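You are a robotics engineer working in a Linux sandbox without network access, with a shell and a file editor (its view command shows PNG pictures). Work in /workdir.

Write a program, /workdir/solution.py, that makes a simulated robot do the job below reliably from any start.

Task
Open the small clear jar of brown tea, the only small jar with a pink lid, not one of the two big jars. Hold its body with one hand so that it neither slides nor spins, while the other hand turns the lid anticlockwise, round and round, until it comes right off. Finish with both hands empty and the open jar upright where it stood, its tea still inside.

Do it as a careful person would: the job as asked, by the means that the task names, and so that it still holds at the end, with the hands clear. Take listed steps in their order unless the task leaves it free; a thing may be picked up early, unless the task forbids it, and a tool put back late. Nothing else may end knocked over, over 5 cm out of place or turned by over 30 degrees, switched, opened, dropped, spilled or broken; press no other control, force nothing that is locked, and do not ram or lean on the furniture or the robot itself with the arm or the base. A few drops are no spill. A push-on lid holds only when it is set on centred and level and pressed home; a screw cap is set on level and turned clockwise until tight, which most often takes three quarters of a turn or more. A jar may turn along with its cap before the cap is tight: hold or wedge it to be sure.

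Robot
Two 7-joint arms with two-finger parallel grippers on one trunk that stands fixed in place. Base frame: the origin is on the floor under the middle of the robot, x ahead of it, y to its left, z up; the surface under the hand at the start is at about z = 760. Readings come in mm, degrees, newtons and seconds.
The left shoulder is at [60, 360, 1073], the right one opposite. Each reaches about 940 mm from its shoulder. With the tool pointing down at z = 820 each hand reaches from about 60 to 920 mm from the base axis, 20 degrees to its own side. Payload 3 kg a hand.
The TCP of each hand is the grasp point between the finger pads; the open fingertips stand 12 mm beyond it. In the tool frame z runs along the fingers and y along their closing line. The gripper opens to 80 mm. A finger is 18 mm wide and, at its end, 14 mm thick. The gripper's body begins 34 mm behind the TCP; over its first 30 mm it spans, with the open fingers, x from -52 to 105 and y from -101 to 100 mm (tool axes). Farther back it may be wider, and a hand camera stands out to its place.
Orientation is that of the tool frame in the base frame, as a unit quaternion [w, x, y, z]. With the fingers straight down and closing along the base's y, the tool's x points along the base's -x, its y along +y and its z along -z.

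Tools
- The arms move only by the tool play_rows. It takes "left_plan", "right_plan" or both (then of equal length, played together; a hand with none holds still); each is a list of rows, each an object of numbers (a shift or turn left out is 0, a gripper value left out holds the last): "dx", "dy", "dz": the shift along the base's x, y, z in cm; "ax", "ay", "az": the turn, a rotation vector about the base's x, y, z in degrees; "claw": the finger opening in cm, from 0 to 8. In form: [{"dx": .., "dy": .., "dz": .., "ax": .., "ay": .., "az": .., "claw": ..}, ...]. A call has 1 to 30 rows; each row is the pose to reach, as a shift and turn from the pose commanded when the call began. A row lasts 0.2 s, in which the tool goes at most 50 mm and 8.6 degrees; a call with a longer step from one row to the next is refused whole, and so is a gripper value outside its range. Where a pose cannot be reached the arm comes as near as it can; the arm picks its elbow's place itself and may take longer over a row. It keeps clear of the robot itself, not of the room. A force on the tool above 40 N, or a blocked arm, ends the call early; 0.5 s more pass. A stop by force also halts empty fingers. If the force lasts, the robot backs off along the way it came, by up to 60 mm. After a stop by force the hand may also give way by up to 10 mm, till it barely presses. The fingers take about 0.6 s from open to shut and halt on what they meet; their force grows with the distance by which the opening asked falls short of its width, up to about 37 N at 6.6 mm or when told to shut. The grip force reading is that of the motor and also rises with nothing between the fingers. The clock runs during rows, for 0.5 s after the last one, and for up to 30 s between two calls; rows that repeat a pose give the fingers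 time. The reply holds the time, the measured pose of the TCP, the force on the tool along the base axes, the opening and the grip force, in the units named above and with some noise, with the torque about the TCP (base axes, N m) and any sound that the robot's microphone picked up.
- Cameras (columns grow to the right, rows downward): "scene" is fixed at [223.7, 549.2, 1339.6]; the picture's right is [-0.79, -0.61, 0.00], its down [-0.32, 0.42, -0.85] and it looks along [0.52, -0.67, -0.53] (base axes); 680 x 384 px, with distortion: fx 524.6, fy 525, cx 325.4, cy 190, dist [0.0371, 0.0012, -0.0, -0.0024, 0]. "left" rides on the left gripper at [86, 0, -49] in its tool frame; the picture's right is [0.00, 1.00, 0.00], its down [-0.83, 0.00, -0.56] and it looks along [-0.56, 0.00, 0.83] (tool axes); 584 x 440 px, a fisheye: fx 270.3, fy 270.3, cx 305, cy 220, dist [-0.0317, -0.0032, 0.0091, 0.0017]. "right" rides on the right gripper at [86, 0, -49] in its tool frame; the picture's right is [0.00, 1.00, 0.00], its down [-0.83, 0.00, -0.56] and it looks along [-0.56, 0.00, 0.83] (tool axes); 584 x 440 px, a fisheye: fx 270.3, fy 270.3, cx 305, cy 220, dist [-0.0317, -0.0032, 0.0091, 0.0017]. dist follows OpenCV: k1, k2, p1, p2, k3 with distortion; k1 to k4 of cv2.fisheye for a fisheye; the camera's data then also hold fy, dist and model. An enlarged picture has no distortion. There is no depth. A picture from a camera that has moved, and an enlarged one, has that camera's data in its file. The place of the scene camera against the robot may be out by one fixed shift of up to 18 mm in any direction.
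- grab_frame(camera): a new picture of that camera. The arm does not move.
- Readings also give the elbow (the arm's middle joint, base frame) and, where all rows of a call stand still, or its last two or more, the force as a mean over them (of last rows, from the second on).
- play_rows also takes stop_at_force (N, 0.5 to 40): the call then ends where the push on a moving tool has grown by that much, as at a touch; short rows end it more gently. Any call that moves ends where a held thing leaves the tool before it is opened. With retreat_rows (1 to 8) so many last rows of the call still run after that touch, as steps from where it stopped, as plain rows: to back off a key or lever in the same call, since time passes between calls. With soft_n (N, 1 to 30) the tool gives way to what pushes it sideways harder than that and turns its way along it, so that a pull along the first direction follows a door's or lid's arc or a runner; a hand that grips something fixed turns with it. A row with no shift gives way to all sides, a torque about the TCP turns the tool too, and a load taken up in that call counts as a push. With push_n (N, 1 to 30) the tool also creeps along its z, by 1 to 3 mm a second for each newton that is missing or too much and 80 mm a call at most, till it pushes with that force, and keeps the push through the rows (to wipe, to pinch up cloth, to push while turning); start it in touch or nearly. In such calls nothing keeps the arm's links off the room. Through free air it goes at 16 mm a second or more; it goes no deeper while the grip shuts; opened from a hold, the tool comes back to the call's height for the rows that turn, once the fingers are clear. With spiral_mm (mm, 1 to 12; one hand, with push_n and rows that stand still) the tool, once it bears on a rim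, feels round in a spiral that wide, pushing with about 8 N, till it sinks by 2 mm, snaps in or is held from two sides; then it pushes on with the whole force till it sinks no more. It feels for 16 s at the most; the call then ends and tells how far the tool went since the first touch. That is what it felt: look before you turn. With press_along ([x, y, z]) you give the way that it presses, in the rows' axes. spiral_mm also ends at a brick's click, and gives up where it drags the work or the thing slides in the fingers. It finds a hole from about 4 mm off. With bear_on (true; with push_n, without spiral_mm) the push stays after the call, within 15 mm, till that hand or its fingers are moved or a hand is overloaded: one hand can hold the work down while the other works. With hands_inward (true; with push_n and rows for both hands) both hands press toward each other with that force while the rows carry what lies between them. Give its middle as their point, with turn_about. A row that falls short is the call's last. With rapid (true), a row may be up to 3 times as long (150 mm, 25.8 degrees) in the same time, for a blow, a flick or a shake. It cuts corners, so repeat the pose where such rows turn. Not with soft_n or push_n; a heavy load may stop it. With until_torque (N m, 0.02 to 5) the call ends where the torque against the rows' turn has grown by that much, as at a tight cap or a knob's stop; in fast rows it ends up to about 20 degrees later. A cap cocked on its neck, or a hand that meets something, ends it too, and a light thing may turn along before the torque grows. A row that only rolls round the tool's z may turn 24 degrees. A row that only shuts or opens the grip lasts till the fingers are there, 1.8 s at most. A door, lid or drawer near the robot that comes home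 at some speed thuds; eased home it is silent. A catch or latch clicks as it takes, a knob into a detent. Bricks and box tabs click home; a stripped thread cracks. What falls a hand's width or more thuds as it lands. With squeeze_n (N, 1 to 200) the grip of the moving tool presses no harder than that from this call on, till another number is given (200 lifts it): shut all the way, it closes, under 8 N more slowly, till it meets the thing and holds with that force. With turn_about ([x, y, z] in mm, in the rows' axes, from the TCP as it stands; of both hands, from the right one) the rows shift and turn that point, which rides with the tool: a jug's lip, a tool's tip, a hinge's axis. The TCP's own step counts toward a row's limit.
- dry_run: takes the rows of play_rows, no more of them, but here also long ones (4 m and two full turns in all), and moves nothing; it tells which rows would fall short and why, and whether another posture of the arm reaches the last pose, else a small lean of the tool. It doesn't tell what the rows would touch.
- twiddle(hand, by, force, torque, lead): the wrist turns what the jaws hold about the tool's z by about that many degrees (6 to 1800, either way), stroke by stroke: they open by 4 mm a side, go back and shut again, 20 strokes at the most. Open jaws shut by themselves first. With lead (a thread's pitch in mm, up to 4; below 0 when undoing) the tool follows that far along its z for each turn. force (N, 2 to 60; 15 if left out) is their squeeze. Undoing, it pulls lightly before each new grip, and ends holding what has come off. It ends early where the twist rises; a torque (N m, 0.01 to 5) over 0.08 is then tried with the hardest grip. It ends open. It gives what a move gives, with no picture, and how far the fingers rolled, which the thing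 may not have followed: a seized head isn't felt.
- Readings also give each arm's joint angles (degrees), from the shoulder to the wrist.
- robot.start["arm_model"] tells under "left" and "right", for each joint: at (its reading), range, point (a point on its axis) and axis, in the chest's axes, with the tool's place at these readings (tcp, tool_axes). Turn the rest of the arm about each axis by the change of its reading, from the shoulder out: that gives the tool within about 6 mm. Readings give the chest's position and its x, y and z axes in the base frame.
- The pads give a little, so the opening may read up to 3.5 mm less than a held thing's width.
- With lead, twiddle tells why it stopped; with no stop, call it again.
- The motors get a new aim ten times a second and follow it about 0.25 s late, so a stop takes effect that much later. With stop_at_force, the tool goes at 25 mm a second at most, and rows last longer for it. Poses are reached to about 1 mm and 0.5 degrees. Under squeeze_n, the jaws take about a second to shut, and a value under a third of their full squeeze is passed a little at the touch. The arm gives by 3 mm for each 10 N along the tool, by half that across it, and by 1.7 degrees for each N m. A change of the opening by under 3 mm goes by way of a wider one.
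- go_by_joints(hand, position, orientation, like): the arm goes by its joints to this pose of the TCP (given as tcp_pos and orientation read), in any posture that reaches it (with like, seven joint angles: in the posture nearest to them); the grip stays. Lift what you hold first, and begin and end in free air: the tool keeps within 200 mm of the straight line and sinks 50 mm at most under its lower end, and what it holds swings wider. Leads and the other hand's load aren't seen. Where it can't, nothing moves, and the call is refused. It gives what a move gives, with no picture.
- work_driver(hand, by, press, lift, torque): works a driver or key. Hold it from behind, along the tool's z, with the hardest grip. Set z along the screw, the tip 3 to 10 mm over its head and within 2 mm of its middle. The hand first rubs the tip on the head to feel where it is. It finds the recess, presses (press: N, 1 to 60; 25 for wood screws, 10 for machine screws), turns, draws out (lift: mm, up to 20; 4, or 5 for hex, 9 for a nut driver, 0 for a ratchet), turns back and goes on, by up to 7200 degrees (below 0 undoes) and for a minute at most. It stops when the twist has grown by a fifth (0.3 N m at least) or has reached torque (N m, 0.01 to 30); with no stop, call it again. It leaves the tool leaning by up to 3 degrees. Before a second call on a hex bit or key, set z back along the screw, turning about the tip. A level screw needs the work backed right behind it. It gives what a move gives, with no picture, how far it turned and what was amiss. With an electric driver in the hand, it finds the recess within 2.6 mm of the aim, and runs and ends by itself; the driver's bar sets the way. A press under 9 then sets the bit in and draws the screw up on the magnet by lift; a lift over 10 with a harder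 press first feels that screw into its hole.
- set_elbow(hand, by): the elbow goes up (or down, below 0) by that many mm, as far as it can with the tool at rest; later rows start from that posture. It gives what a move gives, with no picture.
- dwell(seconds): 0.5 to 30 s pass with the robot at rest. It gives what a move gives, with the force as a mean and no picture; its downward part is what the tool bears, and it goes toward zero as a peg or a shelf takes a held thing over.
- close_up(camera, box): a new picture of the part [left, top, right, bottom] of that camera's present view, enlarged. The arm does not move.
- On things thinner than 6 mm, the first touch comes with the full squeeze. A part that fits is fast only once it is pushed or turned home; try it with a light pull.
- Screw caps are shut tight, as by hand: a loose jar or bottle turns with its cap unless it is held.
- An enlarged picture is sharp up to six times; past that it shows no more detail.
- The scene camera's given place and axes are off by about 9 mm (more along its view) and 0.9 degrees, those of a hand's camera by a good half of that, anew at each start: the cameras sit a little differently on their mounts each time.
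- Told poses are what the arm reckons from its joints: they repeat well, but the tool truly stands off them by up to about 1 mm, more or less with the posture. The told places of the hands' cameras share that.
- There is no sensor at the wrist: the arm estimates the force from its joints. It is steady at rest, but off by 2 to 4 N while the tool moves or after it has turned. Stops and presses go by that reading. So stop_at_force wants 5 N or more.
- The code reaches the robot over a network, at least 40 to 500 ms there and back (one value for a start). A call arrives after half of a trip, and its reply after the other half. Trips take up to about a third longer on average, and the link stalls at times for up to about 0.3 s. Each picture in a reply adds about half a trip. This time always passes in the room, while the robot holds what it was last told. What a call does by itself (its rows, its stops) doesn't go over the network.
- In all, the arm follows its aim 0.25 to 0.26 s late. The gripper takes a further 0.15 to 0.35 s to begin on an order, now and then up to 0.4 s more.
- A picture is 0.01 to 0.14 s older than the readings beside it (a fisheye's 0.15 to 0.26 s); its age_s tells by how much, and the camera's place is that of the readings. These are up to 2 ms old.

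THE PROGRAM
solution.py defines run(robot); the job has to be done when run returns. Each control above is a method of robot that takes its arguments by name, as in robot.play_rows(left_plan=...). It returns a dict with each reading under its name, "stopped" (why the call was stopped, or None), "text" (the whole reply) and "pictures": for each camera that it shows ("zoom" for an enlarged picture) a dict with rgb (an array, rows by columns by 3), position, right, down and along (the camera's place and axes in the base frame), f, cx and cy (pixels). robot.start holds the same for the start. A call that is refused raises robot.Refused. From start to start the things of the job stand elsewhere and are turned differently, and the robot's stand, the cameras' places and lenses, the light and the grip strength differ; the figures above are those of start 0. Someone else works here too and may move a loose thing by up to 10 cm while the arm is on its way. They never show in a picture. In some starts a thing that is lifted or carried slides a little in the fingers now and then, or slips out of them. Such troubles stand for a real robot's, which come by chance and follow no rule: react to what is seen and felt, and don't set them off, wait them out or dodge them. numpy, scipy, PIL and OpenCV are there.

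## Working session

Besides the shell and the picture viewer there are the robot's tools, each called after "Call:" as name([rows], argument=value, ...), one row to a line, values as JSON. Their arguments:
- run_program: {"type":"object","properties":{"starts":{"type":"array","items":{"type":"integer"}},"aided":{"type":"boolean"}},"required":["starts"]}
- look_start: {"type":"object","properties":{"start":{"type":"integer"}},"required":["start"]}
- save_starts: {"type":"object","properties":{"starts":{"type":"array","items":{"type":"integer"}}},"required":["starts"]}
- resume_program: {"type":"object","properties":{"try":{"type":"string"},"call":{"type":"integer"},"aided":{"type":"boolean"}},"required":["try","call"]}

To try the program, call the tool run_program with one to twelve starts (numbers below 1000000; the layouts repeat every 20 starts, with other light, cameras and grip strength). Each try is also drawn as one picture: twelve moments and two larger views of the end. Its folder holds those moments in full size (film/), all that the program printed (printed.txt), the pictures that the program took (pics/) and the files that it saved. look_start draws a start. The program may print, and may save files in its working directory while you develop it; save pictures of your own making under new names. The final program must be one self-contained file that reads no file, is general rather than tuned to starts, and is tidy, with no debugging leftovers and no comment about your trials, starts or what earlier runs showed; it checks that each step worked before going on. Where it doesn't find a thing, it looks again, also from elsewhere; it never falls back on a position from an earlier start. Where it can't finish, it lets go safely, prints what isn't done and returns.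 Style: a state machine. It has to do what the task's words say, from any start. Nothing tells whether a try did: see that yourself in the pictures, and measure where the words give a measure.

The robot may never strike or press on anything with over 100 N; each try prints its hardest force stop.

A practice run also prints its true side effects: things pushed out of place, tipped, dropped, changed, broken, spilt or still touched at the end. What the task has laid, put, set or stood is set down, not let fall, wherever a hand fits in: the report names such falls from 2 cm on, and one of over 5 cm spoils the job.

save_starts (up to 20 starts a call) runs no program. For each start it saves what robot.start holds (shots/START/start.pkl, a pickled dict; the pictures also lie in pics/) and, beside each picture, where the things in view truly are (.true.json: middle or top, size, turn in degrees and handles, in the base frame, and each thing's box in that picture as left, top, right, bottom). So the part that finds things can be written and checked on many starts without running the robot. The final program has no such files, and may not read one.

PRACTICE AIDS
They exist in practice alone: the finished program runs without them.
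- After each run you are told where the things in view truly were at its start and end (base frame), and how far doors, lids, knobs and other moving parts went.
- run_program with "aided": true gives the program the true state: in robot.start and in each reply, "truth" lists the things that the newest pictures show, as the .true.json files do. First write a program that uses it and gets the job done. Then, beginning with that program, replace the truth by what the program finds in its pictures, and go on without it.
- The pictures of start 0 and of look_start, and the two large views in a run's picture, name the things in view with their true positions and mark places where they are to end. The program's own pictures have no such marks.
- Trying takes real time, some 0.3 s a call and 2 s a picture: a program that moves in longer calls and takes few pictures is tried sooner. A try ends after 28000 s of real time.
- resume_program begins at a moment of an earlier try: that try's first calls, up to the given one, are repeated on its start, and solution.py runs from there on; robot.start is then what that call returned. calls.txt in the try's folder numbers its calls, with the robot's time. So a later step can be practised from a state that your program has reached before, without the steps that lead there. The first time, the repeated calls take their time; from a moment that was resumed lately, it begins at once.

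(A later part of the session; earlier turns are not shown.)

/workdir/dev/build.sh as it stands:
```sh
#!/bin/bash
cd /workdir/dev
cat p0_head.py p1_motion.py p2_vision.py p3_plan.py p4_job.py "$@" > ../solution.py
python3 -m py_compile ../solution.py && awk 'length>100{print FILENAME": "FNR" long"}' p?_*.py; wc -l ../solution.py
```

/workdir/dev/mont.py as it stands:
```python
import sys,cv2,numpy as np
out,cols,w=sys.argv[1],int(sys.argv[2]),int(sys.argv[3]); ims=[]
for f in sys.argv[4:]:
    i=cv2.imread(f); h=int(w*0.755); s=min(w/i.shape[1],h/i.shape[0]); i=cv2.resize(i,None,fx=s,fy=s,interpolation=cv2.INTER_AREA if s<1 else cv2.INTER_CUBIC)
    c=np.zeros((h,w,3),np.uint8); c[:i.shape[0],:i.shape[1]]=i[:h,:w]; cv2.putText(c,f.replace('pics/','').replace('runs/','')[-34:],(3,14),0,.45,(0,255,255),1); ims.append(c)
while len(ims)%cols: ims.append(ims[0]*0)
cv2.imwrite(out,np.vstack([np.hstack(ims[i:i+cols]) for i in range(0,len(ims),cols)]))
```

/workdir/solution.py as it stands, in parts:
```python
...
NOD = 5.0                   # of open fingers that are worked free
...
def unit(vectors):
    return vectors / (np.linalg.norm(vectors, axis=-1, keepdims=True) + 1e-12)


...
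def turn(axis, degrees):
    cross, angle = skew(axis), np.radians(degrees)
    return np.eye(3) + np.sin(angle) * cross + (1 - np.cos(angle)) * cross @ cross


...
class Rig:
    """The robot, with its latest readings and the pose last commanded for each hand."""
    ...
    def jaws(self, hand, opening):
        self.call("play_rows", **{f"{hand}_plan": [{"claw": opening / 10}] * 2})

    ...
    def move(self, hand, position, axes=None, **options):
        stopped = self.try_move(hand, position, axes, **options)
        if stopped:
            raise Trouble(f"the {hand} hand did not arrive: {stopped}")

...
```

Call:
run_program(starts=[912340,66201,385722,704463,158884,297105,831646,462287,53908,979129,214750,688371], aided=false)

```text
start 912340: the program ran to its end; ended at 241 s after 106 calls; force stops 0; side effects: none; picture: runs/039_start912340/film.png
truly, at the start (base frame, mm): filled brown tea jar middle [694.0, 131.0, 812.0], turned 84.0 degrees; dial middle [550.0, -250.0, 808.0], turned to 0.0 degrees (shut 0.0, open 355.0); tongs middle [561.0, 305.0, 775.0], turned -90.0 degrees; kitchen timer middle [550.0, -250.0, 777.0], turned -90.0 degrees; small screw lid middle [694.0, 131.0, 860.0], turned 84.0 degrees; small screw lid middle [710.0, -90.0, 767.0], turned -90.0 degrees; open packing jar middle [775.0, -165.0, 812.0], turned -75.0 degrees
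truly, at the end (base frame, mm): filled brown tea jar middle [694.0, 131.0, 812.0], turned 84.0 degrees; small screw lid middle [570.0, 581.0, 767.0], turned -5.0 degrees; stalk end middle [689.0, 541.0, 761.0], turned -55.0 degrees; leaf crumb middle [708.0, 620.0, 761.0], turned 10.0 degrees; stalk end middle [690.0, 714.0, 761.0], turned 10.0 degrees; tongs middle [561.0, 305.0, 775.0], turned -90.0 degrees; leaf crumb middle [745.0, 675.0, 761.0], turned -70.0 degrees; small screw lid middle [710.0, -90.0, 767.0], turned -90.0 degrees; scale tare button middle [871.0, 85.0, 777.0], slid to -0.0 (shut 0.0, open 2.0); leaf crumb middle [722.0, 410.0, 761.0], turned -40.0 degrees; stalk end middle [702.0, 348.0, 761.0], turned 60.0 degrees; scale power button middle [893.0, 85.0, 777.0], slid to -0.0 (shut 0.0, open 2.0); leaf jar middle [838.0, 791.0, 886.0], turned -78.0 degrees; syrup pump middle [953.0, -80.0, 924.0], slid to -0.0 (shut 0.0, open 13.0); open packing jar middle [775.0, -165.0, 812.0], turned -75.0 degrees; herb tray middle [891.0, 544.0, 782.0], turned -90.0 degrees
truly, parts that move: dial turns from 0 (shut) to 355 (open) degrees: 0 at the start, 0 to 0 on the way, 0 at the end; scale tare button slides from 0 (shut) to 2 (open) mm: -0 at the start, -0 to -0 on the way, -0 at the end; scale power button slides from 0 (shut) to 2 (open) mm: -0 at the start, -0 to -0 on the way, -0 at the end; syrup pump slides from 0 (shut) to 13 (open) mm: -0 at the start, -0 to -0 on the way, -0 at the end
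Done: lid taken off, lid on the table, open jar standing.

start 66201: the program ran to its end; ended at 198 s after 105 calls; force stops 0; side effects: none; picture: runs/039_start66201/film.png
truly, at the start (base frame, mm): filled brown tea jar middle [425.0, -150.0, 812.0], turned 19.0 degrees; dial middle [500.0, -300.0, 808.0], turned to 0.0 degrees (shut 0.0, open 355.0); small screw lid middle [425.0, -150.0, 860.0], turned 19.0 degrees; kitchen timer middle [500.0, -300.0, 777.0], turned -90.0 degrees; tongs middle [511.0, 255.0, 775.0], turned -90.0 degrees; tea scoop middle [745.0, -400.0, 777.0], turned -8.0 degrees; small screw lid middle [660.0, -140.0, 767.0], turned -90.0 degrees; batch card middle [685.0, -650.0, 761.0], turned -87.0 degrees; open packing jar middle [725.0, -215.0, 812.0], turned -75.0 degrees; scale tare button middle [821.0, 36.0, 777.0], slid to -0.0 (shut 0.0, open 2.0); scale power button middle [843.0, 36.0, 777.0], slid to -0.0 (shut 0.0, open 2.0)
truly, at the end (base frame, mm): filled brown tea jar middle [421.0, -147.0, 812.0], turned 23.0 degrees; small screw lid middle [574.0, 15.0, 767.0], turned -72.0 degrees; dial middle [500.0, -300.0, 808.0], turned to 0.0 degrees (shut 0.0, open 355.0); small screw lid middle [660.0, -140.0, 767.0], turned -90.0 degrees; kitchen timer middle [500.0, -300.0, 777.0], turned -90.0 degrees; scale tare button middle [821.0, 36.0, 777.0], slid to -0.0 (shut 0.0, open 2.0); open packing jar middle [725.0, -215.0, 812.0], turned -75.0 degrees; tongs middle [511.0, 255.0, 775.0], turned -90.0 degrees; syrup pump middle [903.0, -130.0, 924.0], slid to -0.0 (shut 0.0, open 13.0); scale power button middle [843.0, 36.0, 777.0], slid to -0.0 (shut 0.0, open 2.0); stalk end middle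 [652.0, 298.0, 761.0], turned 60.0 degrees; filter bag pack middle [931.0, 62.0, 797.0]; weighing tub middle [933.0, 62.0, 803.0], turned -92.0 degrees; syrup bottle middle [920.0, -130.0, 826.0], turned -90.0 degrees; kitchen scale middle [909.0, 50.0, 770.0], turned -90.0 degrees
truly, parts that move: dial turns from 0 (shut) to 355 (open) degrees: 0 at the start, 0 to 0 on the way, 0 at the end; scale tare button slides from 0 (shut) to 2 (open) mm: -0 at the start, -0 to -0 on the way, -0 at the end; scale power button slides from 0 (shut) to 2 (open) mm: -0 at the start, -0 to -0 on the way, -0 at the end; syrup pump slides from 0 (shut) to 13 (open) mm: -0 at the start, -0 to -0 on the way, -0 at the end
Done: lid taken off, lid on the table, open jar standing.

start 385722: the program ran to its end; ended at 203 s after 106 calls; force stops 0; side effects: none; picture: runs/039_start385722/film.png
truly, at the start (base frame, mm): filled brown tea jar middle [738.0, 42.0, 812.0], turned 121.0 degrees; dial middle [600.0, -250.0, 808.0], turned to 0.0 degrees (shut 0.0, open 355.0); kitchen timer middle [600.0, -250.0, 777.0], turned -90.0 degrees; open packing jar middle [825.0, -165.0, 812.0], turned -75.0 degrees; small screw lid middle [738.0, 42.0, 860.0], turned 121.0 degrees; small screw lid middle [760.0, -90.0, 767.0], turned -90.0 degrees; tongs middle [611.0, 305.0, 775.0], turned -90.0 degrees; tea scoop middle [845.0, -350.0, 777.0], turned -8.0 degrees; syrup pump middle [1003.0, -80.0, 924.0], slid to -0.0 (shut 0.0, open 13.0); wide funnel middle [940.0, -235.0, 798.0], turned -90.0 degrees; syrup bottle middle [1020.0, -80.0, 826.0], turned -90.0 degrees
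truly, at the end (base frame, mm): filled brown tea jar middle [738.0, 42.0, 812.0], turned 121.0 degrees; small screw lid middle [513.0, 522.0, 767.0], turned 32.0 degrees; small screw lid middle [760.0, -90.0, 767.0], turned -90.0 degrees; open packing jar middle [825.0, -165.0, 812.0], turned -75.0 degrees; tongs middle [611.0, 305.0, 775.0], turned -90.0 degrees; stalk end middle [739.0, 541.0, 761.0], turned -55.0 degrees; syrup pump middle [1003.0, -80.0, 924.0], slid to -0.0 (shut 0.0, open 13.0); leaf crumb middle [752.0, 490.0, 761.0], turned 70.0 degrees; leaf crumb middle [765.0, 270.0, 761.0], turned 30.0 degrees; dial middle [600.0, -250.0, 808.0], turned to 0.0 degrees (shut 0.0, open 355.0); leaf crumb middle [758.0, 620.0, 761.0], turned 10.0 degrees; leaf crumb middle [772.0, 410.0, 761.0], turned -40.0 degrees; kitchen timer middle [600.0, -250.0, 777.0], turned -90.0 degrees; stalk end middle [740.0, 714.0, 761.0], turned 10.0 degrees; stalk end middle [752.0, 348.0, 761.0], turned 60.0 degrees; leaf crumb middle [795.0, 675.0, 761.0], turned -70.0 degrees
truly, parts that move: dial turns from 0 (shut) to 355 (open) degrees: 0 at the start, 0 to 0 on the way, 0 at the end; syrup pump slides from 0 (shut) to 13 (open) mm: -0 at the start, -0 to -0 on the way, -0 at the end; scale tare button slides from 0 (shut) to 2 (open) mm: -0 at the start, -0 to -0 on the way, -0 at the end; scale power button slides from 0 (shut) to 2 (open) mm: -0 at the start, -0 to -0 on the way, -0 at the end
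Done: lid taken off, lid on the table, open jar standing.

start 704463: the program ran to its end; ended at 204 s after 106 calls; force stops 0; side effects: none; picture: runs/039_start704463/film.png
truly, at the start (base frame, mm): filled brown tea jar middle [552.0, -40.0, 812.0], turned 16.0 degrees; dial middle [550.0, -200.0, 808.0], turned to 0.0 degrees (shut 0.0, open 355.0); small screw lid middle [552.0, -40.0, 860.0], turned 16.0 degrees; kitchen timer middle [550.0, -200.0, 777.0], turned -90.0 degrees; open packing jar middle [775.0, -115.0, 812.0], turned -75.0 degrees; tea scoop middle [795.0, -300.0, 777.0], turned -8.0 degrees; tongs middle [561.0, 355.0, 775.0], turned -90.0 degrees; small screw lid middle [710.0, -40.0, 767.0], turned -90.0 degrees; wide funnel middle [890.0, -185.0, 798.0], turned -90.0 degrees; syrup pump middle [953.0, -30.0, 924.0], slid to -0.0 (shut 0.0, open 13.0); batch card middle [735.0, -550.0, 761.0], turned -87.0 degrees
truly, at the end (base frame, mm): filled brown tea jar middle [552.0, -40.0, 812.0], turned 15.0 degrees; small screw lid middle [489.0, -395.0, 767.0], turned -75.0 degrees; dial middle [550.0, -200.0, 808.0], turned to 0.0 degrees (shut 0.0, open 355.0); kitchen timer middle [550.0, -200.0, 777.0], turned -90.0 degrees; small screw lid middle [710.0, -40.0, 767.0], turned -90.0 degrees; open packing jar middle [775.0, -115.0, 812.0], turned -75.0 degrees; batch card middle [735.0, -550.0, 761.0], turned -87.0 degrees; tea scoop middle [795.0, -300.0, 777.0], turned -8.0 degrees
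truly, parts that move: dial turns from 0 (shut) to 355 (open) degrees: 0 at the start, 0 to 0 on the way, 0 at the end; syrup pump slides from 0 (shut) to 13 (open) mm: -0 at the start, -0 to -0 on the way, -0 at the end; scale tare button slides from 0 (shut) to 2 (open) mm: -0 at the start, -0 to -0 on the way, -0 at the end; scale power button slides from 0 (shut) to 2 (open) mm: -0 at the start, -0 to -0 on the way, -0 at the end
Done: lid taken off, lid on the table, open jar standing.

start 158884: the program ran to its end; ended at 214 s after 105 calls; force stops 0; side effects: none; picture: runs/039_start158884/film.png
truly, at the start (base frame, mm): filled brown tea jar middle [595.0, 13.0, 812.0], turned 104.0 degrees; small screw lid middle [595.0, 13.0, 860.0], turned 104.0 degrees; dial middle [600.0, -250.0, 808.0], turned to 0.0 degrees (shut 0.0, open 355.0); kitchen timer middle [600.0, -250.0, 777.0], turned -90.0 degrees; tongs middle [611.0, 305.0, 775.0], turned -90.0 degrees; small screw lid middle [760.0, -90.0, 767.0], turned -90.0 degrees; open packing jar middle [825.0, -165.0, 812.0], turned -75.0 degrees; scale tare button middle [921.0, 85.0, 777.0], slid to -0.0 (shut 0.0, open 2.0); scale power button middle [943.0, 85.0, 777.0], slid to -0.0 (shut 0.0, open 2.0)
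truly, at the end (base frame, mm): filled brown tea jar middle [595.0, 12.0, 812.0], turned 104.0 degrees; small screw lid middle [723.0, 66.0, 767.0], turned 13.0 degrees; small screw lid middle [760.0, -90.0, 767.0], turned -90.0 degrees; scale tare button middle [921.0, 85.0, 777.0], slid to -0.0 (shut 0.0, open 2.0); syrup pump middle [1003.0, -80.0, 924.0], slid to -0.0 (shut 0.0, open 13.0); scale power button middle [943.0, 85.0, 777.0], slid to -0.0 (shut 0.0, open 2.0); open packing jar middle [825.0, -165.0, 812.0], turned -75.0 degrees; dial middle [600.0, -250.0, 808.0], turned to 0.0 degrees (shut 0.0, open 355.0); kitchen timer middle [600.0, -250.0, 777.0], turned -90.0 degrees; tongs middle [611.0, 305.0, 775.0], turned -90.0 degrees; filter bag pack middle [1031.0, 112.0, 797.0]; weighing tub middle [1033.0, 112.0, 803.0], turned -92.0 degrees; stalk end middle [752.0, 348.0, 761.0], turned 60.0 degrees; syrup bottle middle [1020.0, -80.0, 826.0], turned -90.0 degrees; kitchen scale middle [1009.0, 100.0, 770.0], turned -90.0 degrees; stalk tray middle [966.0, 314.0, 782.0], turned -90.0 degrees
truly, parts that move: dial turns from 0 (shut) to 355 (open) degrees: 0 at the start, 0 to 0 on the way, 0 at the end; scale tare button slides from 0 (shut) to 2 (open) mm: -0 at the start, -0 to -0 on the way, -0 at the end; scale power button slides from 0 (shut) to 2 (open) mm: -0 at the start, -0 to -0 on the way, -0 at the end; syrup pump slides from 0 (shut) to 13 (open) mm: -0 at the start, -0 to -0 on the way, -0 at the end
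Done: lid taken off, lid on the table, open jar standing.

start 297105: the program ran to its end; ended at 202 s after 105 calls; force stops 0; side effects: none; picture: runs/039_start297105/film.png
truly, at the start (base frame, mm): filled brown tea jar middle [388.0, -35.0, 812.0], turned -106.0 degrees; dial middle [500.0, -250.0, 808.0], turned to 0.0 degrees (shut 0.0, open 355.0); kitchen timer middle [500.0, -250.0, 777.0], turned -90.0 degrees; tongs middle [511.0, 305.0, 775.0], turned -90.0 degrees; small screw lid middle [388.0, -35.0, 860.0], turned -106.0 degrees; open packing jar middle [725.0, -165.0, 812.0], turned -75.0 degrees; small screw lid middle [660.0, -90.0, 767.0], turned -90.0 degrees; tea scoop middle [745.0, -350.0, 777.0], turned -8.0 degrees; stalk tray middle [866.0, 314.0, 782.0], turned -90.0 degrees; wide funnel middle [840.0, -235.0, 798.0], turned -90.0 degrees
truly, at the end (base frame, mm): filled brown tea jar middle [388.0, -35.0, 812.0], turned -106.0 degrees; small screw lid middle [539.0, 54.0, 767.0], turned 163.0 degrees; small screw lid middle [660.0, -90.0, 767.0], turned -90.0 degrees; leaf crumb middle [700.0, 170.0, 761.0], turned -80.0 degrees; dial middle [500.0, -250.0, 808.0], turned to 0.0 degrees (shut 0.0, open 355.0); open packing jar middle [725.0, -165.0, 812.0], turned -75.0 degrees; tongs middle [511.0, 305.0, 775.0], turned -90.0 degrees; kitchen timer middle [500.0, -250.0, 777.0], turned -90.0 degrees; scale tare button middle [821.0, 85.0, 777.0], slid to -0.0 (shut 0.0, open 2.0); syrup pump middle [903.0, -80.0, 924.0], slid to -0.0 (shut 0.0, open 13.0); stalk end middle [652.0, 348.0, 761.0], turned 60.0 degrees
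truly, parts that move: dial turns from 0 (shut) to 355 (open) degrees: 0 at the start, 0 to 0 on the way, 0 at the end; syrup pump slides from 0 (shut) to 13 (open) mm: -0 at the start, -0 to -0 on the way, -0 at the end; scale tare button slides from 0 (shut) to 2 (open) mm: -0 at the start, -0 to -0 on the way, -0 at the end
Done: lid taken off, lid on the table, open jar standing.

start 831646: the program ran to its end; ended at 227 s after 105 calls; force stops 0; side effects: none; picture: runs/039_start831646/film.png
truly, at the start (base frame, mm): filled brown tea jar middle [509.0, -194.0, 812.0], turned -11.0 degrees; small screw lid middle [509.0, -194.0, 860.0], turned -11.0 degrees; dial middle [600.0, -300.0, 808.0], turned to 0.0 degrees (shut 0.0, open 355.0); kitchen timer middle [600.0, -300.0, 777.0], turned -90.0 degrees; tongs middle [611.0, 255.0, 775.0], turned -90.0 degrees; small screw lid middle [760.0, -140.0, 767.0], turned -90.0 degrees
truly, at the end (base frame, mm): filled brown tea jar middle [509.0, -195.0, 812.0], turned -11.0 degrees; small screw lid middle [638.0, -506.0, 767.0], turned -113.0 degrees; dial middle [600.0, -300.0, 808.0], turned to 0.0 degrees (shut 0.0, open 355.0); kitchen timer middle [600.0, -300.0, 777.0], turned -90.0 degrees; batch card middle [785.0, -650.0, 761.0], turned -87.0 degrees; tea scoop middle [845.0, -400.0, 777.0], turned -8.0 degrees; rubber stamp middle [950.0, -580.0, 799.0], turned -85.0 degrees; small screw lid middle [760.0, -140.0, 767.0], turned -90.0 degrees; open packing jar middle [825.0, -215.0, 812.0], turned -75.0 degrees; ink pad middle [950.0, -685.0, 768.0], turned -90.0 degrees
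truly, parts that move: dial turns from 0 (shut) to 355 (open) degrees: 0 at the start, 0 to 0 on the way, 0 at the end
Done: lid taken off, lid on the table, open jar standing.

start 462287: the program ran to its end; ended at 232 s after 105 calls; force stops 0; side effects: none; picture: runs/039_start462287/film.png
truly, at the start (base frame, mm): filled brown tea jar middle [498.0, 176.0, 812.0], turned -80.0 degrees; small screw lid middle [498.0, 176.0, 860.0], turned -80.0 degrees; dial middle [600.0, -250.0, 808.0], turned to 0.0 degrees (shut 0.0, open 355.0); kitchen timer middle [600.0, -250.0, 777.0], turned -90.0 degrees; tongs middle [611.0, 305.0, 775.0], turned -90.0 degrees; small screw lid middle [760.0, -90.0, 767.0], turned -90.0 degrees; open packing jar middle [825.0, -165.0, 812.0], turned -75.0 degrees
truly, at the end (base frame, mm): filled brown tea jar middle [498.0, 176.0, 812.0], turned -80.0 degrees; small screw lid middle [684.0, 71.0, 767.0], turned -170.0 degrees; small screw lid middle [760.0, -90.0, 767.0], turned -90.0 degrees; scale tare button middle [921.0, 86.0, 777.0], slid to -0.0 (shut 0.0, open 2.0); tongs middle [611.0, 305.0, 775.0], turned -90.0 degrees; open packing jar middle [825.0, -165.0, 812.0], turned -75.0 degrees; syrup pump middle [1003.0, -80.0, 924.0], slid to -0.0 (shut 0.0, open 13.0); scale power button middle [943.0, 86.0, 777.0], slid to -0.0 (shut 0.0, open 2.0); stalk end middle [752.0, 348.0, 761.0], turned 60.0 degrees; dial middle [600.0, -250.0, 808.0], turned to 0.0 degrees (shut 0.0, open 355.0); kitchen timer middle [600.0, -250.0, 777.0], turned -90.0 degrees; filter bag pack middle [1031.0, 112.0, 797.0]; weighing tub middle [1033.0, 112.0, 803.0], turned -92.0 degrees; kitchen scale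 middle [1009.0, 100.0, 770.0], turned -90.0 degrees; syrup bottle middle [1020.0, -80.0, 826.0], turned -90.0 degrees
truly, parts that move: dial turns from 0 (shut) to 355 (open) degrees: 0 at the start, 0 to 0 on the way, 0 at the end; syrup pump slides from 0 (shut) to 13 (open) mm: -0 at the start, -0 to -0 on the way, -0 at the end; scale tare button slides from 0 (shut) to 2 (open) mm: -0 at the start, -0 to -0 on the way, -0 at the end; scale power button slides from 0 (shut) to 2 (open) mm: -0 at the start, -0 to -0 on the way, -0 at the end
Done: lid taken off, lid on the table, open jar standing.

start 53908: the program ran to its end; ended at 234 s after 106 calls; force stops 0; side effects: none; picture: runs/039_start53908/film.png
truly, at the start (base frame, mm): filled brown tea jar middle [669.0, 14.0, 812.0], turned -13.0 degrees; dial middle [550.0, -300.0, 808.0], turned to 0.0 degrees (shut 0.0, open 355.0); open packing jar middle [775.0, -215.0, 812.0], turned -75.0 degrees; kitchen timer middle [550.0, -300.0, 777.0], turned -90.0 degrees; small screw lid middle [710.0, -140.0, 767.0], turned -90.0 degrees; small screw lid middle [669.0, 14.0, 860.0], turned -13.0 degrees; tea scoop middle [795.0, -400.0, 777.0], turned -8.0 degrees; tongs middle [561.0, 255.0, 775.0], turned -90.0 degrees; wide funnel middle [890.0, -285.0, 798.0], turned -90.0 degrees; syrup pump middle [953.0, -130.0, 924.0], slid to -0.0 (shut 0.0, open 13.0); small screw lid middle [1015.0, -250.0, 860.0], turned -75.0 degrees; syrup bottle middle [970.0, -130.0, 826.0], turned -90.0 degrees; empty capped jar middle [1015.0, -250.0, 812.0], turned -75.0 degrees; scale tare button middle [871.0, 35.0, 777.0], slid to -0.0 (shut 0.0, open 2.0); small screw lid middle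 [1015.0, -440.0, 860.0], turned -101.0 degrees
truly, at the end (base frame, mm): filled brown tea jar middle [669.0, 13.0, 812.0], turned -13.0 degrees; small screw lid middle [670.0, 494.0, 767.0], turned -103.0 degrees; stalk end middle [690.0, 664.0, 761.0], turned 10.0 degrees; small screw lid middle [710.0, -140.0, 767.0], turned -90.0 degrees; leaf jar middle [838.0, 741.0, 886.0], turned -78.0 degrees; herb tray middle [891.0, 494.0, 782.0], turned -90.0 degrees; tongs middle [561.0, 255.0, 775.0], turned -90.0 degrees; open packing jar middle [775.0, -215.0, 812.0], turned -75.0 degrees; syrup pump middle [953.0, -130.0, 924.0], slid to -0.0 (shut 0.0, open 13.0); dial middle [550.0, -300.0, 808.0], turned to 0.0 degrees (shut 0.0, open 355.0); kitchen timer middle [550.0, -300.0, 777.0], turned -90.0 degrees; stalk tray middle [916.0, 264.0, 782.0], turned -90.0 degrees; leaf crumb middle [947.0, 685.0, 761.0], turned -80.0 degrees
truly, parts that move: dial turns from 0 (shut) to 355 (open) degrees: 0 at the start, 0 to 0 on the way, 0 at the end; syrup pump slides from 0 (shut) to 13 (open) mm: -0 at the start, -0 to -0 on the way, -0 at the end; scale tare button slides from 0 (shut) to 2 (open) mm: -0 at the start, -0 to -0 on the way, -0 at the end; scale power button slides from 0 (shut) to 2 (open) mm: -0 at the start, -0 to -0 on the way, -0 at the end
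Done: lid taken off, lid on the table, open jar standing.

start 979129: the program ran to its end; ended at 204 s after 105 calls; force stops 0; side effects: none; picture: runs/039_start979129/film.png
truly, at the start (base frame, mm): filled brown tea jar middle [643.0, 222.0, 812.0], turned -117.0 degrees; dial middle [550.0, -250.0, 808.0], turned to 0.0 degrees (shut 0.0, open 355.0); tongs middle [561.0, 305.0, 775.0], turned -90.0 degrees; kitchen timer middle [550.0, -250.0, 777.0], turned -90.0 degrees; small screw lid middle [710.0, -90.0, 767.0], turned -90.0 degrees; small screw lid middle [643.0, 222.0, 860.0], turned -117.0 degrees; open packing jar middle [775.0, -165.0, 812.0], turned -75.0 degrees
truly, at the end (base frame, mm): filled brown tea jar middle [644.0, 222.0, 812.0], turned -118.0 degrees; small screw lid middle [443.0, 501.0, 767.0], turned 152.0 degrees; tongs middle [561.0, 305.0, 775.0], turned -90.0 degrees; stalk end middle [689.0, 542.0, 761.0], turned -55.0 degrees; small screw lid middle [710.0, -90.0, 767.0], turned -90.0 degrees; leaf crumb middle [708.0, 620.0, 761.0], turned 10.0 degrees; syrup pump middle [953.0, -80.0, 924.0], slid to -0.0 (shut 0.0, open 13.0); stalk tray middle [916.0, 315.0, 782.0], turned -90.0 degrees; stalk end middle [690.0, 714.0, 761.0], turned 10.0 degrees; open packing jar middle [775.0, -165.0, 812.0], turned -75.0 degrees; filter bag pack middle [981.0, 112.0, 797.0]; weighing tub middle [983.0, 112.0, 803.0], turned -92.0 degrees; kitchen scale middle [959.0, 100.0, 770.0], turned -90.0 degrees
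truly, parts that move: dial turns from 0 (shut) to 355 (open) degrees: 0 at the start, 0 to 0 on the way, 0 at the end; syrup pump slides from 0 (shut) to 13 (open) mm: -0 at the start, -0 to -0 on the way, -0 at the end; scale tare button slides from 0 (shut) to 2 (open) mm: -0 at the start, -0 to -0 on the way, -0 at the end; scale power button slides from 0 (shut) to 2 (open) mm: -0 at the start, -0 to -0 on the way, -0 at the end
Done: lid taken off, lid on the table, open jar standing.

start 214750: the program ran to its end; ended at 215 s after 106 calls; force stops 0; side effects: none; picture: runs/039_start214750/film.png
truly, at the start (base frame, mm): filled brown tea jar middle [747.0, 44.0, 812.0], turned 77.0 degrees; dial middle [600.0, -300.0, 808.0], turned to 0.0 degrees (shut 0.0, open 355.0); kitchen timer middle [600.0, -300.0, 777.0], turned -90.0 degrees; tongs middle [611.0, 255.0, 775.0], turned -90.0 degrees; small screw lid middle [760.0, -140.0, 767.0], turned -90.0 degrees; small screw lid middle [747.0, 44.0, 860.0], turned 77.0 degrees; open packing jar middle [825.0, -215.0, 812.0], turned -75.0 degrees; tea scoop middle [845.0, -400.0, 777.0], turned -8.0 degrees
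truly, at the end (base frame, mm): filled brown tea jar middle [747.0, 43.0, 812.0], turned 77.0 degrees; small screw lid middle [598.0, 509.0, 767.0], turned -15.0 degrees; stalk end middle [739.0, 491.0, 761.0], turned -55.0 degrees; leaf crumb middle [800.0, 120.0, 761.0], turned -80.0 degrees; leaf crumb middle [752.0, 440.0, 761.0], turned 70.0 degrees; leaf crumb middle [758.0, 570.0, 761.0], turned 10.0 degrees; small screw lid middle [760.0, -140.0, 767.0], turned -90.0 degrees; leaf crumb middle [765.0, 220.0, 761.0], turned 30.0 degrees; stalk end middle [740.0, 664.0, 761.0], turned 10.0 degrees; tongs middle [611.0, 255.0, 775.0], turned -90.0 degrees; leaf crumb middle [795.0, 625.0, 761.0], turned -70.0 degrees; leaf crumb middle [772.0, 360.0, 761.0], turned -40.0 degrees; open packing jar middle [825.0, -215.0, 812.0], turned -75.0 degrees; syrup pump middle [1003.0, -130.0, 924.0], slid to -0.0 (shut 0.0, open 13.0); stalk end middle [752.0, 298.0, 761.0], turned 60.0 degrees; leaf jar middle [888.0, 741.0, 886.0], turned -78.0 degrees
truly, parts that move: dial turns from 0 (shut) to 355 (open) degrees: 0 at the start, 0 to 0 on the way, 0 at the end; syrup pump slides from 0 (shut) to 13 (open) mm: -0 at the start, -0 to -0 on the way, -0 at the end; scale tare button slides from 0 (shut) to 2 (open) mm: -0 at the start, -0 to -0 on the way, -0 at the end; scale power button slides from 0 (shut) to 2 (open) mm: -0 at the start, -0 to -0 on the way, -0 at the end
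Done: lid taken off, lid on the table, open jar standing.

start 688371: the program ran to its end; ended at 304 s after 160 calls; force stops 0; side effects: none; picture: runs/039_start688371/film.png
truly, at the start (base frame, mm): filled brown tea jar middle [634.0, 139.0, 812.0], turned -79.0 degrees; tongs middle [561.0, 355.0, 775.0], turned -90.0 degrees; small screw lid middle [634.0, 139.0, 860.0], turned -79.0 degrees; dial middle [550.0, -200.0, 808.0], turned to 0.0 degrees (shut 0.0, open 355.0); kitchen timer middle [550.0, -200.0, 777.0], turned -90.0 degrees; stalk end middle [702.0, 398.0, 761.0], turned 60.0 degrees; open packing jar middle [775.0, -115.0, 812.0], turned -75.0 degrees; small screw lid middle [710.0, -40.0, 767.0], turned -90.0 degrees; tea scoop middle [795.0, -300.0, 777.0], turned -8.0 degrees; syrup pump middle [953.0, -30.0, 924.0], slid to -0.0 (shut 0.0, open 13.0); wide funnel middle [890.0, -185.0, 798.0], turned -90.0 degrees
truly, at the end (base frame, mm): filled brown tea jar middle [636.0, 138.0, 812.0], turned -80.0 degrees; small screw lid middle [468.0, -378.0, 767.0], turned -169.0 degrees; dial middle [550.0, -200.0, 808.0], turned to 0.0 degrees (shut 0.0, open 355.0); kitchen timer middle [550.0, -200.0, 777.0], turned -90.0 degrees; small screw lid middle [710.0, -40.0, 767.0], turned -90.0 degrees; tongs middle [561.0, 355.0, 775.0], turned -90.0 degrees; open packing jar middle [775.0, -115.0, 812.0], turned -75.0 degrees; stalk end middle [702.0, 398.0, 761.0], turned 60.0 degrees; batch card middle [735.0, -550.0, 761.0], turned -87.0 degrees; syrup pump middle [953.0, -30.0, 924.0], slid to -0.0 (shut 0.0, open 13.0); tea scoop middle [795.0, -300.0, 777.0], turned -8.0 degrees
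truly, parts that move: dial turns from 0 (shut) to 355 (open) degrees: 0 at the start, 0 to 0 on the way, 0 at the end; syrup pump slides from 0 (shut) to 13 (open) mm: -0 at the start, -0 to -0 on the way, -0 at the end; scale tare button slides from 0 (shut) to 2 (open) mm: -0 at the start, -0 to -0 on the way, -0 at the end; scale power button slides from 0 (shut) to 2 (open) mm: -0 at the start, -0 to -0 on the way, -0 at the end
APPROACH: the views of the jar disagree
Done: lid taken off, lid on the table, open jar standing.
```

```bash
cd /workdir/runs && cat ../dev/dbg.py ../dev/tr.sh; ls 039_start66201/pics/*.png 039_start688371/pics/*.png | xargs -n1 basename | tr '\n' ' '; echo; cat 039_start66201/calls.txt | awk '{printf "%s:%s:%s ", $1,$2,substr($4,1,4)}'
```

```text
# ---- development tracing
import json, pickle
np.set_printoptions(precision=1, suppress=True, linewidth=200)
_log = open('trace.txt', 'w')
def _t(*a):
    print(*a, file=_log, flush=True)
_call = Rig.call
_pics = []
def _traced(self, control, **k):
    r = _call(self, control, **k)
    self.n = getattr(self, 'n', 0) + 1
    d = {a: (len(b), {x: round(y, 2) for x, y in b[-1].items() if abs(y) > 0.004 or x == 'claw'}) if a.endswith('plan') else b for a, b in k.items() if a not in ('like', 'orientation', 'position')}
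    _t(self.n, r.get('time_s'), control, d, 'STOP ' + str(r['stopped']) if r.get('stopped') else '')
    if control != 'grab_frame':
        for h in SIDE:
            _t('      ', h[0], *[r.get(h + x) for x in ('_tcp_pos', '_ft_force', '_torque', '_gripper_width', '_finger_force', '_joint angles')])
        if r.get('stopped') or 'sound' in r['text'] or 'hear' in r['text']:
            _t('   TEXT', ' | '.join(l for l in r['text'].split('\n') if not l.startswith(('left_', 'right_', 'chest'))))
    elif k['camera'] in SIDE:
        p, R = self.pose(k['camera'])
        _pics.append(dict(hand=k['camera'], tag=_state[0], tcp=p.tolist(), R=R.tolist(), n=self.n))
        json.dump(_pics, open('log.json', 'w'))
    if control == 'grab_frame' and r.get('truth'):
        _t('   TRUTH', [(t['name'][:6], t['centre'], t['yaw'], t['tilt']) for t in r['truth'] if 'filled brown' in t['name'] or 'screw lid' in t['name'] and t['yaw'] not in (-90, -75, -101) and t['centre'][0] < 900])
    return r
Rig.call = _traced
_state = ['']
def _wrap(name):
    f = getattr(Job, name)
    def g(self):
        _state[0] = name
        _t('==', name)
        try:
            return f(self)
        except Trouble as e:
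            _t('!! TROUBLE', e)
            raise
        finally:
            if name in ('survey', 'calibrate', 'approach'):
                _t('   jar', self.jar, [e.mount for e in self.eyes.values()])
            if name == 'make_plan' and self.plan:
                _t('   plan', self.plan)
                print(self.jar, self.plan.holder, self.plan.heading, self.plan.lid_spots[0][:2])
    setattr(Job, name, g)
for _n in 'survey calibrate make_plan approach hold reach unscrew lift lay find_lid release start_over withdraw'.split():
    if hasattr(Job, _n):
        _wrap(_n)
#!/bin/bash
# tr.sh run from-pattern [to-pattern]
sed -n "/$2/,${3:+/}${3:-\$}${3:+/}p" /workdir/runs/$1/trace.txt | sed -E 's/, /,/g' | cut -c1-${W:-200}
000_left.png 000_right.png 000_scene.png 006_left.png 007_right.png 010_right.png 013_right.png 016_right.png 018_right.png 023_left.png 025_left.png 028_left.png 030_left.png 036_left.png 039_left.png 041_left.png 043_left.png 049_right.png 100_right.png 104_right.png 106_left.png 107_right.png 127_left.png 000_left.png 000_right.png 000_scene.png 006_left.png 007_right.png 011_left.png 013_left.png 016_left.png 018_left.png 022_right.png 025_right.png 028_right.png 030_right.png 036_right.png 039_right.png 041_right.png 043_right.png 075_left.png 076_right.png 079_left.png 082_left.png 084_left.png 087_left.png 091_right.png 093_right.png 096_right.png 098_right.png 104_left.png 106_left.png 108_left.png 111_left.png 116_right.png 163_right.png 166_right.png 169_left.png 170_right.png 189_left.png 
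1:1.4:play 2:2.9:play 3:4.9:play 4:7.0:play 5:7.1:grab 6:7.2:grab 7:10.0:play 8:11.8:play 9:11.8:grab 10:14.9:play 11:15.0:grab 12:20.2:play 13:20.3:grab 14:23.4:play 15:23.5:grab 16:27.0:play 17:32.1:play 18:32.2:grab 19:35.3:play 20:35.3:grab 21:40.6:play 22:40.7:grab 23:43.7:play 24:43.8:grab 25:48.6:play 26:51.7:go_b 27:56.6:play 28:56.7:grab 29:62.2:play 30:62.2:grab 31:64.1:play 32:64.2:grab 33:66.5:play 34:66.7:grab 35:68.8:play 36:72.7:go_b 37:79.0:play 38:79.1:grab 39:81.0:play 40:82.4:play 41:84.0:play 42:85.9:play 43:87.4:play 44:88.4:play 45:92.2:play 46:93.7:play 47:94.7:play 48:96.0:play 49:98.4:play 50:100.2:play 51:103.6:play 52:105.2:play 53:106.1:play 54:107.3:play 55:109.6:play 56:111.5:play 57:114.8:play 58:116.5:play 59:117.5:play 60:118.7:play 61:121.0:play 62:122.9:play 63:126.3:play 64:127.8:play 65:128.8:play 66:130.1:play 67:132.5:play 68:134.4:play 69:137.7:play 70:139.3:play 71:143.0:play 72:144.6:play 73:147.6:play 74:153.2:play 75:156.7:play 76:157.8:play 77:161.8:play 78:161.8:grab 79:162.8:play 80:166.8:play 81:166.9:grab 82:169.7:play 83:169.8:grab 84:169.9:grab 85:171.3:play 86:172.7:play 87:174.1:play 88:175.4:play 89:176.8:play 90:178.1:play 91:179.5:play 92:180.9:play 93:182.2:play 94:183.6:play 95:184.9:play 96:186.3:play 97:187.7:play 98:189.0:play 99:190.4:play 100:191.7:play 101:193.1:play 102:193.2:grab 103:194.2:play 104:195.1:play 105:198.1:play 
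```

View /workdir/runs/039_start66201/film.png

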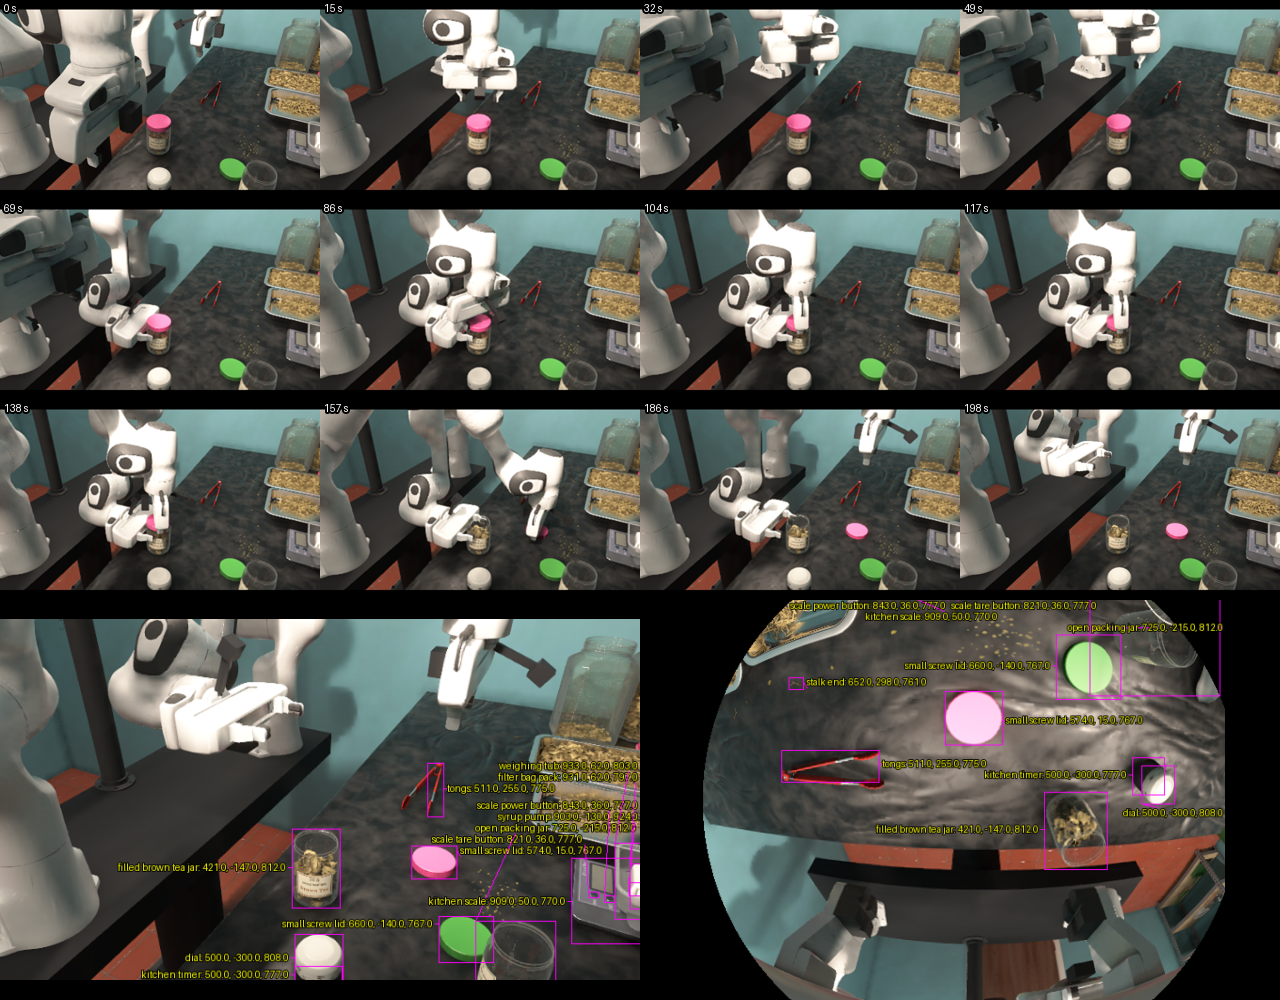

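```bash
cd /workdir/dev && cp ../solution.py final_039.py && cat > e16.py <<'E'

def run(robot):
    rig = Rig(robot)
    def show(tag):
        r = robot.grab_frame(camera="right")
        print(tag, [(t['centre'], t['yaw'], t['tilt']) for t in r['truth'] if 'filled brown' in t['name']], r['left_tcp_pos'], r['left_ft_force'], r['left_gripper_width'])
    show('held')
    h = 'left'
    start, axes = rig.aim[h]
    rig.jaws(h, 80)
    show('open')
    ahead = unit(axes[:, 2] * [1, 1, 0])
    position = start - 57.5 * ahead
    for index, point in enumerate(np.linspace(start, position, 17)):
        rig.move(h, point, axes @ turn([0, -1, 0], NOD * (index % 2)), roll=2)
        if index in (1, 2, 3, 4, 5, 6, 16): show(index)
E
./build.sh e16.py
```

```text
1058 ../solution.py
```

Call:
resume_program(try="039_start66201", call=84, aided=true)

```text
start 66201: the program crashed; ended at 170 s after 1 calls; force stops 0; side effects: pack is still touched; picture: runs/040_start66201/film.png
truly, at the start (base frame, mm): filled brown tea jar middle [425.0, -150.0, 812.0], turned 19.0 degrees; dial middle [500.0, -300.0, 808.0], turned to 0.0 degrees (shut 0.0, open 355.0); small screw lid middle [425.0, -150.0, 860.0], turned 19.0 degrees; kitchen timer middle [500.0, -300.0, 777.0], turned -90.0 degrees; tongs middle [511.0, 255.0, 775.0], turned -90.0 degrees; tea scoop middle [745.0, -400.0, 777.0], turned -8.0 degrees; small screw lid middle [660.0, -140.0, 767.0], turned -90.0 degrees; batch card middle [685.0, -650.0, 761.0], turned -87.0 degrees; open packing jar middle [725.0, -215.0, 812.0], turned -75.0 degrees; scale tare button middle [821.0, 36.0, 777.0], slid to -0.0 (shut 0.0, open 2.0); scale power button middle [843.0, 36.0, 777.0], slid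 to -0.0 (shut 0.0, open 2.0)
truly, at the end (base frame, mm): filled brown tea jar middle [425.0, -149.0, 813.0], turned 18.0 degrees; dial middle [500.0, -300.0, 808.0], turned to 0.0 degrees (shut 0.0, open 355.0); kitchen timer middle [500.0, -300.0, 777.0], turned -90.0 degrees; small screw lid middle [574.0, 15.0, 767.0], turned -72.0 degrees; small screw lid middle [660.0, -140.0, 767.0], turned -90.0 degrees; open packing jar middle [725.0, -215.0, 812.0], turned -75.0 degrees; scale tare button middle [821.0, 36.0, 777.0], slid to -0.0 (shut 0.0, open 2.0); tongs middle [511.0, 255.0, 775.0], turned -90.0 degrees; syrup pump middle [903.0, -130.0, 924.0], slid to -0.0 (shut 0.0, open 13.0); scale power button middle [843.0, 36.0, 777.0], slid to -0.0 (shut 0.0, open 2.0); stalk end middle [652.0, 298.0, 761.0], turned 60.0 degrees; tea scoop middle [745.0, -400.0, 777.0], turned -8.0 degrees; filter bag pack middle [931.0, 62.0, 797.0]; syrup bottle middle [920.0, -130.0, 826.0], turned -90.0 degrees; weighing tub middle [933.0, 62.0, 803.0], turned -92.0 degrees; kitchen scale middle [909.0, 50.0, 770.0], turned -90.0 degrees
truly, parts that move: dial turns from 0 (shut) to 355 (open) degrees: 0 at the start, 0 to 0 on the way, 0 at the end; scale tare button slides from 0 (shut) to 2 (open) mm: -0 at the start, -0 to -0 on the way, -0 at the end; scale power button slides from 0 (shut) to 2 (open) mm: -0 at the start, -0 to -0 on the way, -0 at the end; syrup pump slides from 0 (shut) to 13 (open) mm: -0 at the start, -0 to -0 on the way, -0 at the end
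Traceback (most recent call last):
  File "solution.py", line 1049, in run
    show('held')
    ~~~~^^^^^^^^
  File "solution.py", line 1048, in show
    print(tag, [(t['centre'], t['yaw'], t['tilt']) for t in r['truth'] if 'filled brown' in t['name']], r['left_tcp_pos'], r['left_ft_force'], r['left_gripper_width'])
                                                                                                        ~^^^^^^^^^^^^^^^^
KeyError: 'left_tcp_pos'
```

```bash
cd /workdir/dev && ./build.sh && cd ../runs/039_start688371/pics && python3 ../../../dev/mont.py /tmp/m.jpg 4 1600 011_left.png 022_right.png 025_right.png 028_right.png 030_right.png 036_right.png 039_right.png 041_right.png 043_right.png
```

```text
1042 ../solution.py
```

View /tmp/m.jpg

```text
read_image /tmp/m.jpg failed: ret.returncode=1, ret.stderr=b'convert: the picture is 6400x3624 pixels; each side may be at most 4096\n'
```

```bash
cd /workdir/dev && sed -i "s/r\['left_/rig.readings['left_/g" e16.py && ./build.sh e16.py && cd ../runs/039_start688371/pics && python3 ../../../dev/mont.py /tmp/m.jpg 3 520 011_left.png 022_right.png 025_right.png 028_right.png 030_right.png 036_right.png 039_right.png 041_right.png 043_right.png
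```

```text
1058 ../solution.py
```

Call:
resume_program(try="039_start66201", call=84, aided=true)

```text
start 66201: the program ran to its end; ended at 194 s after 26 calls; force stops 0; side effects: none; picture: runs/041_start66201/film.png
truly, at the start (base frame, mm): filled brown tea jar middle [425.0, -150.0, 812.0], turned 19.0 degrees; dial middle [500.0, -300.0, 808.0], turned to 0.0 degrees (shut 0.0, open 355.0); small screw lid middle [425.0, -150.0, 860.0], turned 19.0 degrees; kitchen timer middle [500.0, -300.0, 777.0], turned -90.0 degrees; tongs middle [511.0, 255.0, 775.0], turned -90.0 degrees; tea scoop middle [745.0, -400.0, 777.0], turned -8.0 degrees; small screw lid middle [660.0, -140.0, 767.0], turned -90.0 degrees; batch card middle [685.0, -650.0, 761.0], turned -87.0 degrees; open packing jar middle [725.0, -215.0, 812.0], turned -75.0 degrees; scale tare button middle [821.0, 36.0, 777.0], slid to -0.0 (shut 0.0, open 2.0); scale power button middle [843.0, 36.0, 777.0], slid to -0.0 (shut 0.0, open 2.0)
truly, at the end (base frame, mm): filled brown tea jar middle [425.0, -149.0, 812.0], turned 18.0 degrees; dial middle [500.0, -300.0, 808.0], turned to 0.0 degrees (shut 0.0, open 355.0); kitchen timer middle [500.0, -300.0, 777.0], turned -90.0 degrees; small screw lid middle [574.0, 15.0, 767.0], turned -72.0 degrees; small screw lid middle [660.0, -140.0, 767.0], turned -90.0 degrees; scale tare button middle [821.0, 36.0, 777.0], slid to -0.0 (shut 0.0, open 2.0); open packing jar middle [725.0, -215.0, 812.0], turned -75.0 degrees; tongs middle [511.0, 255.0, 775.0], turned -90.0 degrees; syrup pump middle [903.0, -130.0, 924.0], slid to -0.0 (shut 0.0, open 13.0); scale power button middle [843.0, 36.0, 777.0],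 slid to -0.0 (shut 0.0, open 2.0); stalk end middle [652.0, 298.0, 761.0], turned 60.0 degrees; filter bag pack middle [931.0, 62.0, 797.0]; syrup bottle middle [920.0, -130.0, 826.0], turned -90.0 degrees; weighing tub middle [933.0, 62.0, 803.0], turned -92.0 degrees; kitchen scale middle [909.0, 50.0, 770.0], turned -90.0 degrees
truly, parts that move: dial turns from 0 (shut) to 355 (open) degrees: 0 at the start, 0 to 0 on the way, 0 at the end; scale tare button slides from 0 (shut) to 2 (open) mm: -0 at the start, -0 to -0 on the way, -0 at the end; scale power button slides from 0 (shut) to 2 (open) mm: -0 at the start, -0 to -0 on the way, -0 at the end; syrup pump slides from 0 (shut) to 13 (open) mm: -0 at the start, -0 to -0 on the way, -0 at the end
held [([425.0, -149.0, 813.0], 18.0, 0)] [417.6, -149.1, 833.1] [-1.3, -0.1, -0.7] 73.6
open [([425.0, -149.0, 812.0], 18.0, 0)] [417.6, -149.1, 833.1] [-1.2, -0.3, -0.8] 80.0
1 [([425.0, -149.0, 812.0], 18.0, 0)] [414.6, -149.3, 833.2] [0.0, -0.1, -1.5] 80.0
2 [([425.0, -149.0, 812.0], 18.0, 0)] [410.4, -149.1, 833.3] [0.9, -2.2, -1.4] 80.0
3 [([425.0, -149.0, 812.0], 18.0, 0)] [406.4, -149.0, 833.5] [-0.7, -1.4, 0.2] 80.0
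4 [([425.0, -149.0, 812.0], 18.0, 0)] [403.1, -149.4, 833.4] [-0.1, -0.9, -1.2] 80.0
5 [([425.0, -149.0, 812.0], 18.0, 0)] [399.4, -149.1, 833.2] [-1.3, -1.0, 0.1] 80.0
6 [([425.0, -149.0, 812.0], 18.0, 0)] [396.2, -149.1, 833.0] [-0.6, -0.4, 0.1] 80.0
16 [([425.0, -149.0, 812.0], 18.0, 0)] [359.9, -149.0, 833.1] [0.4, -0.1, 0.0] 80.0
```

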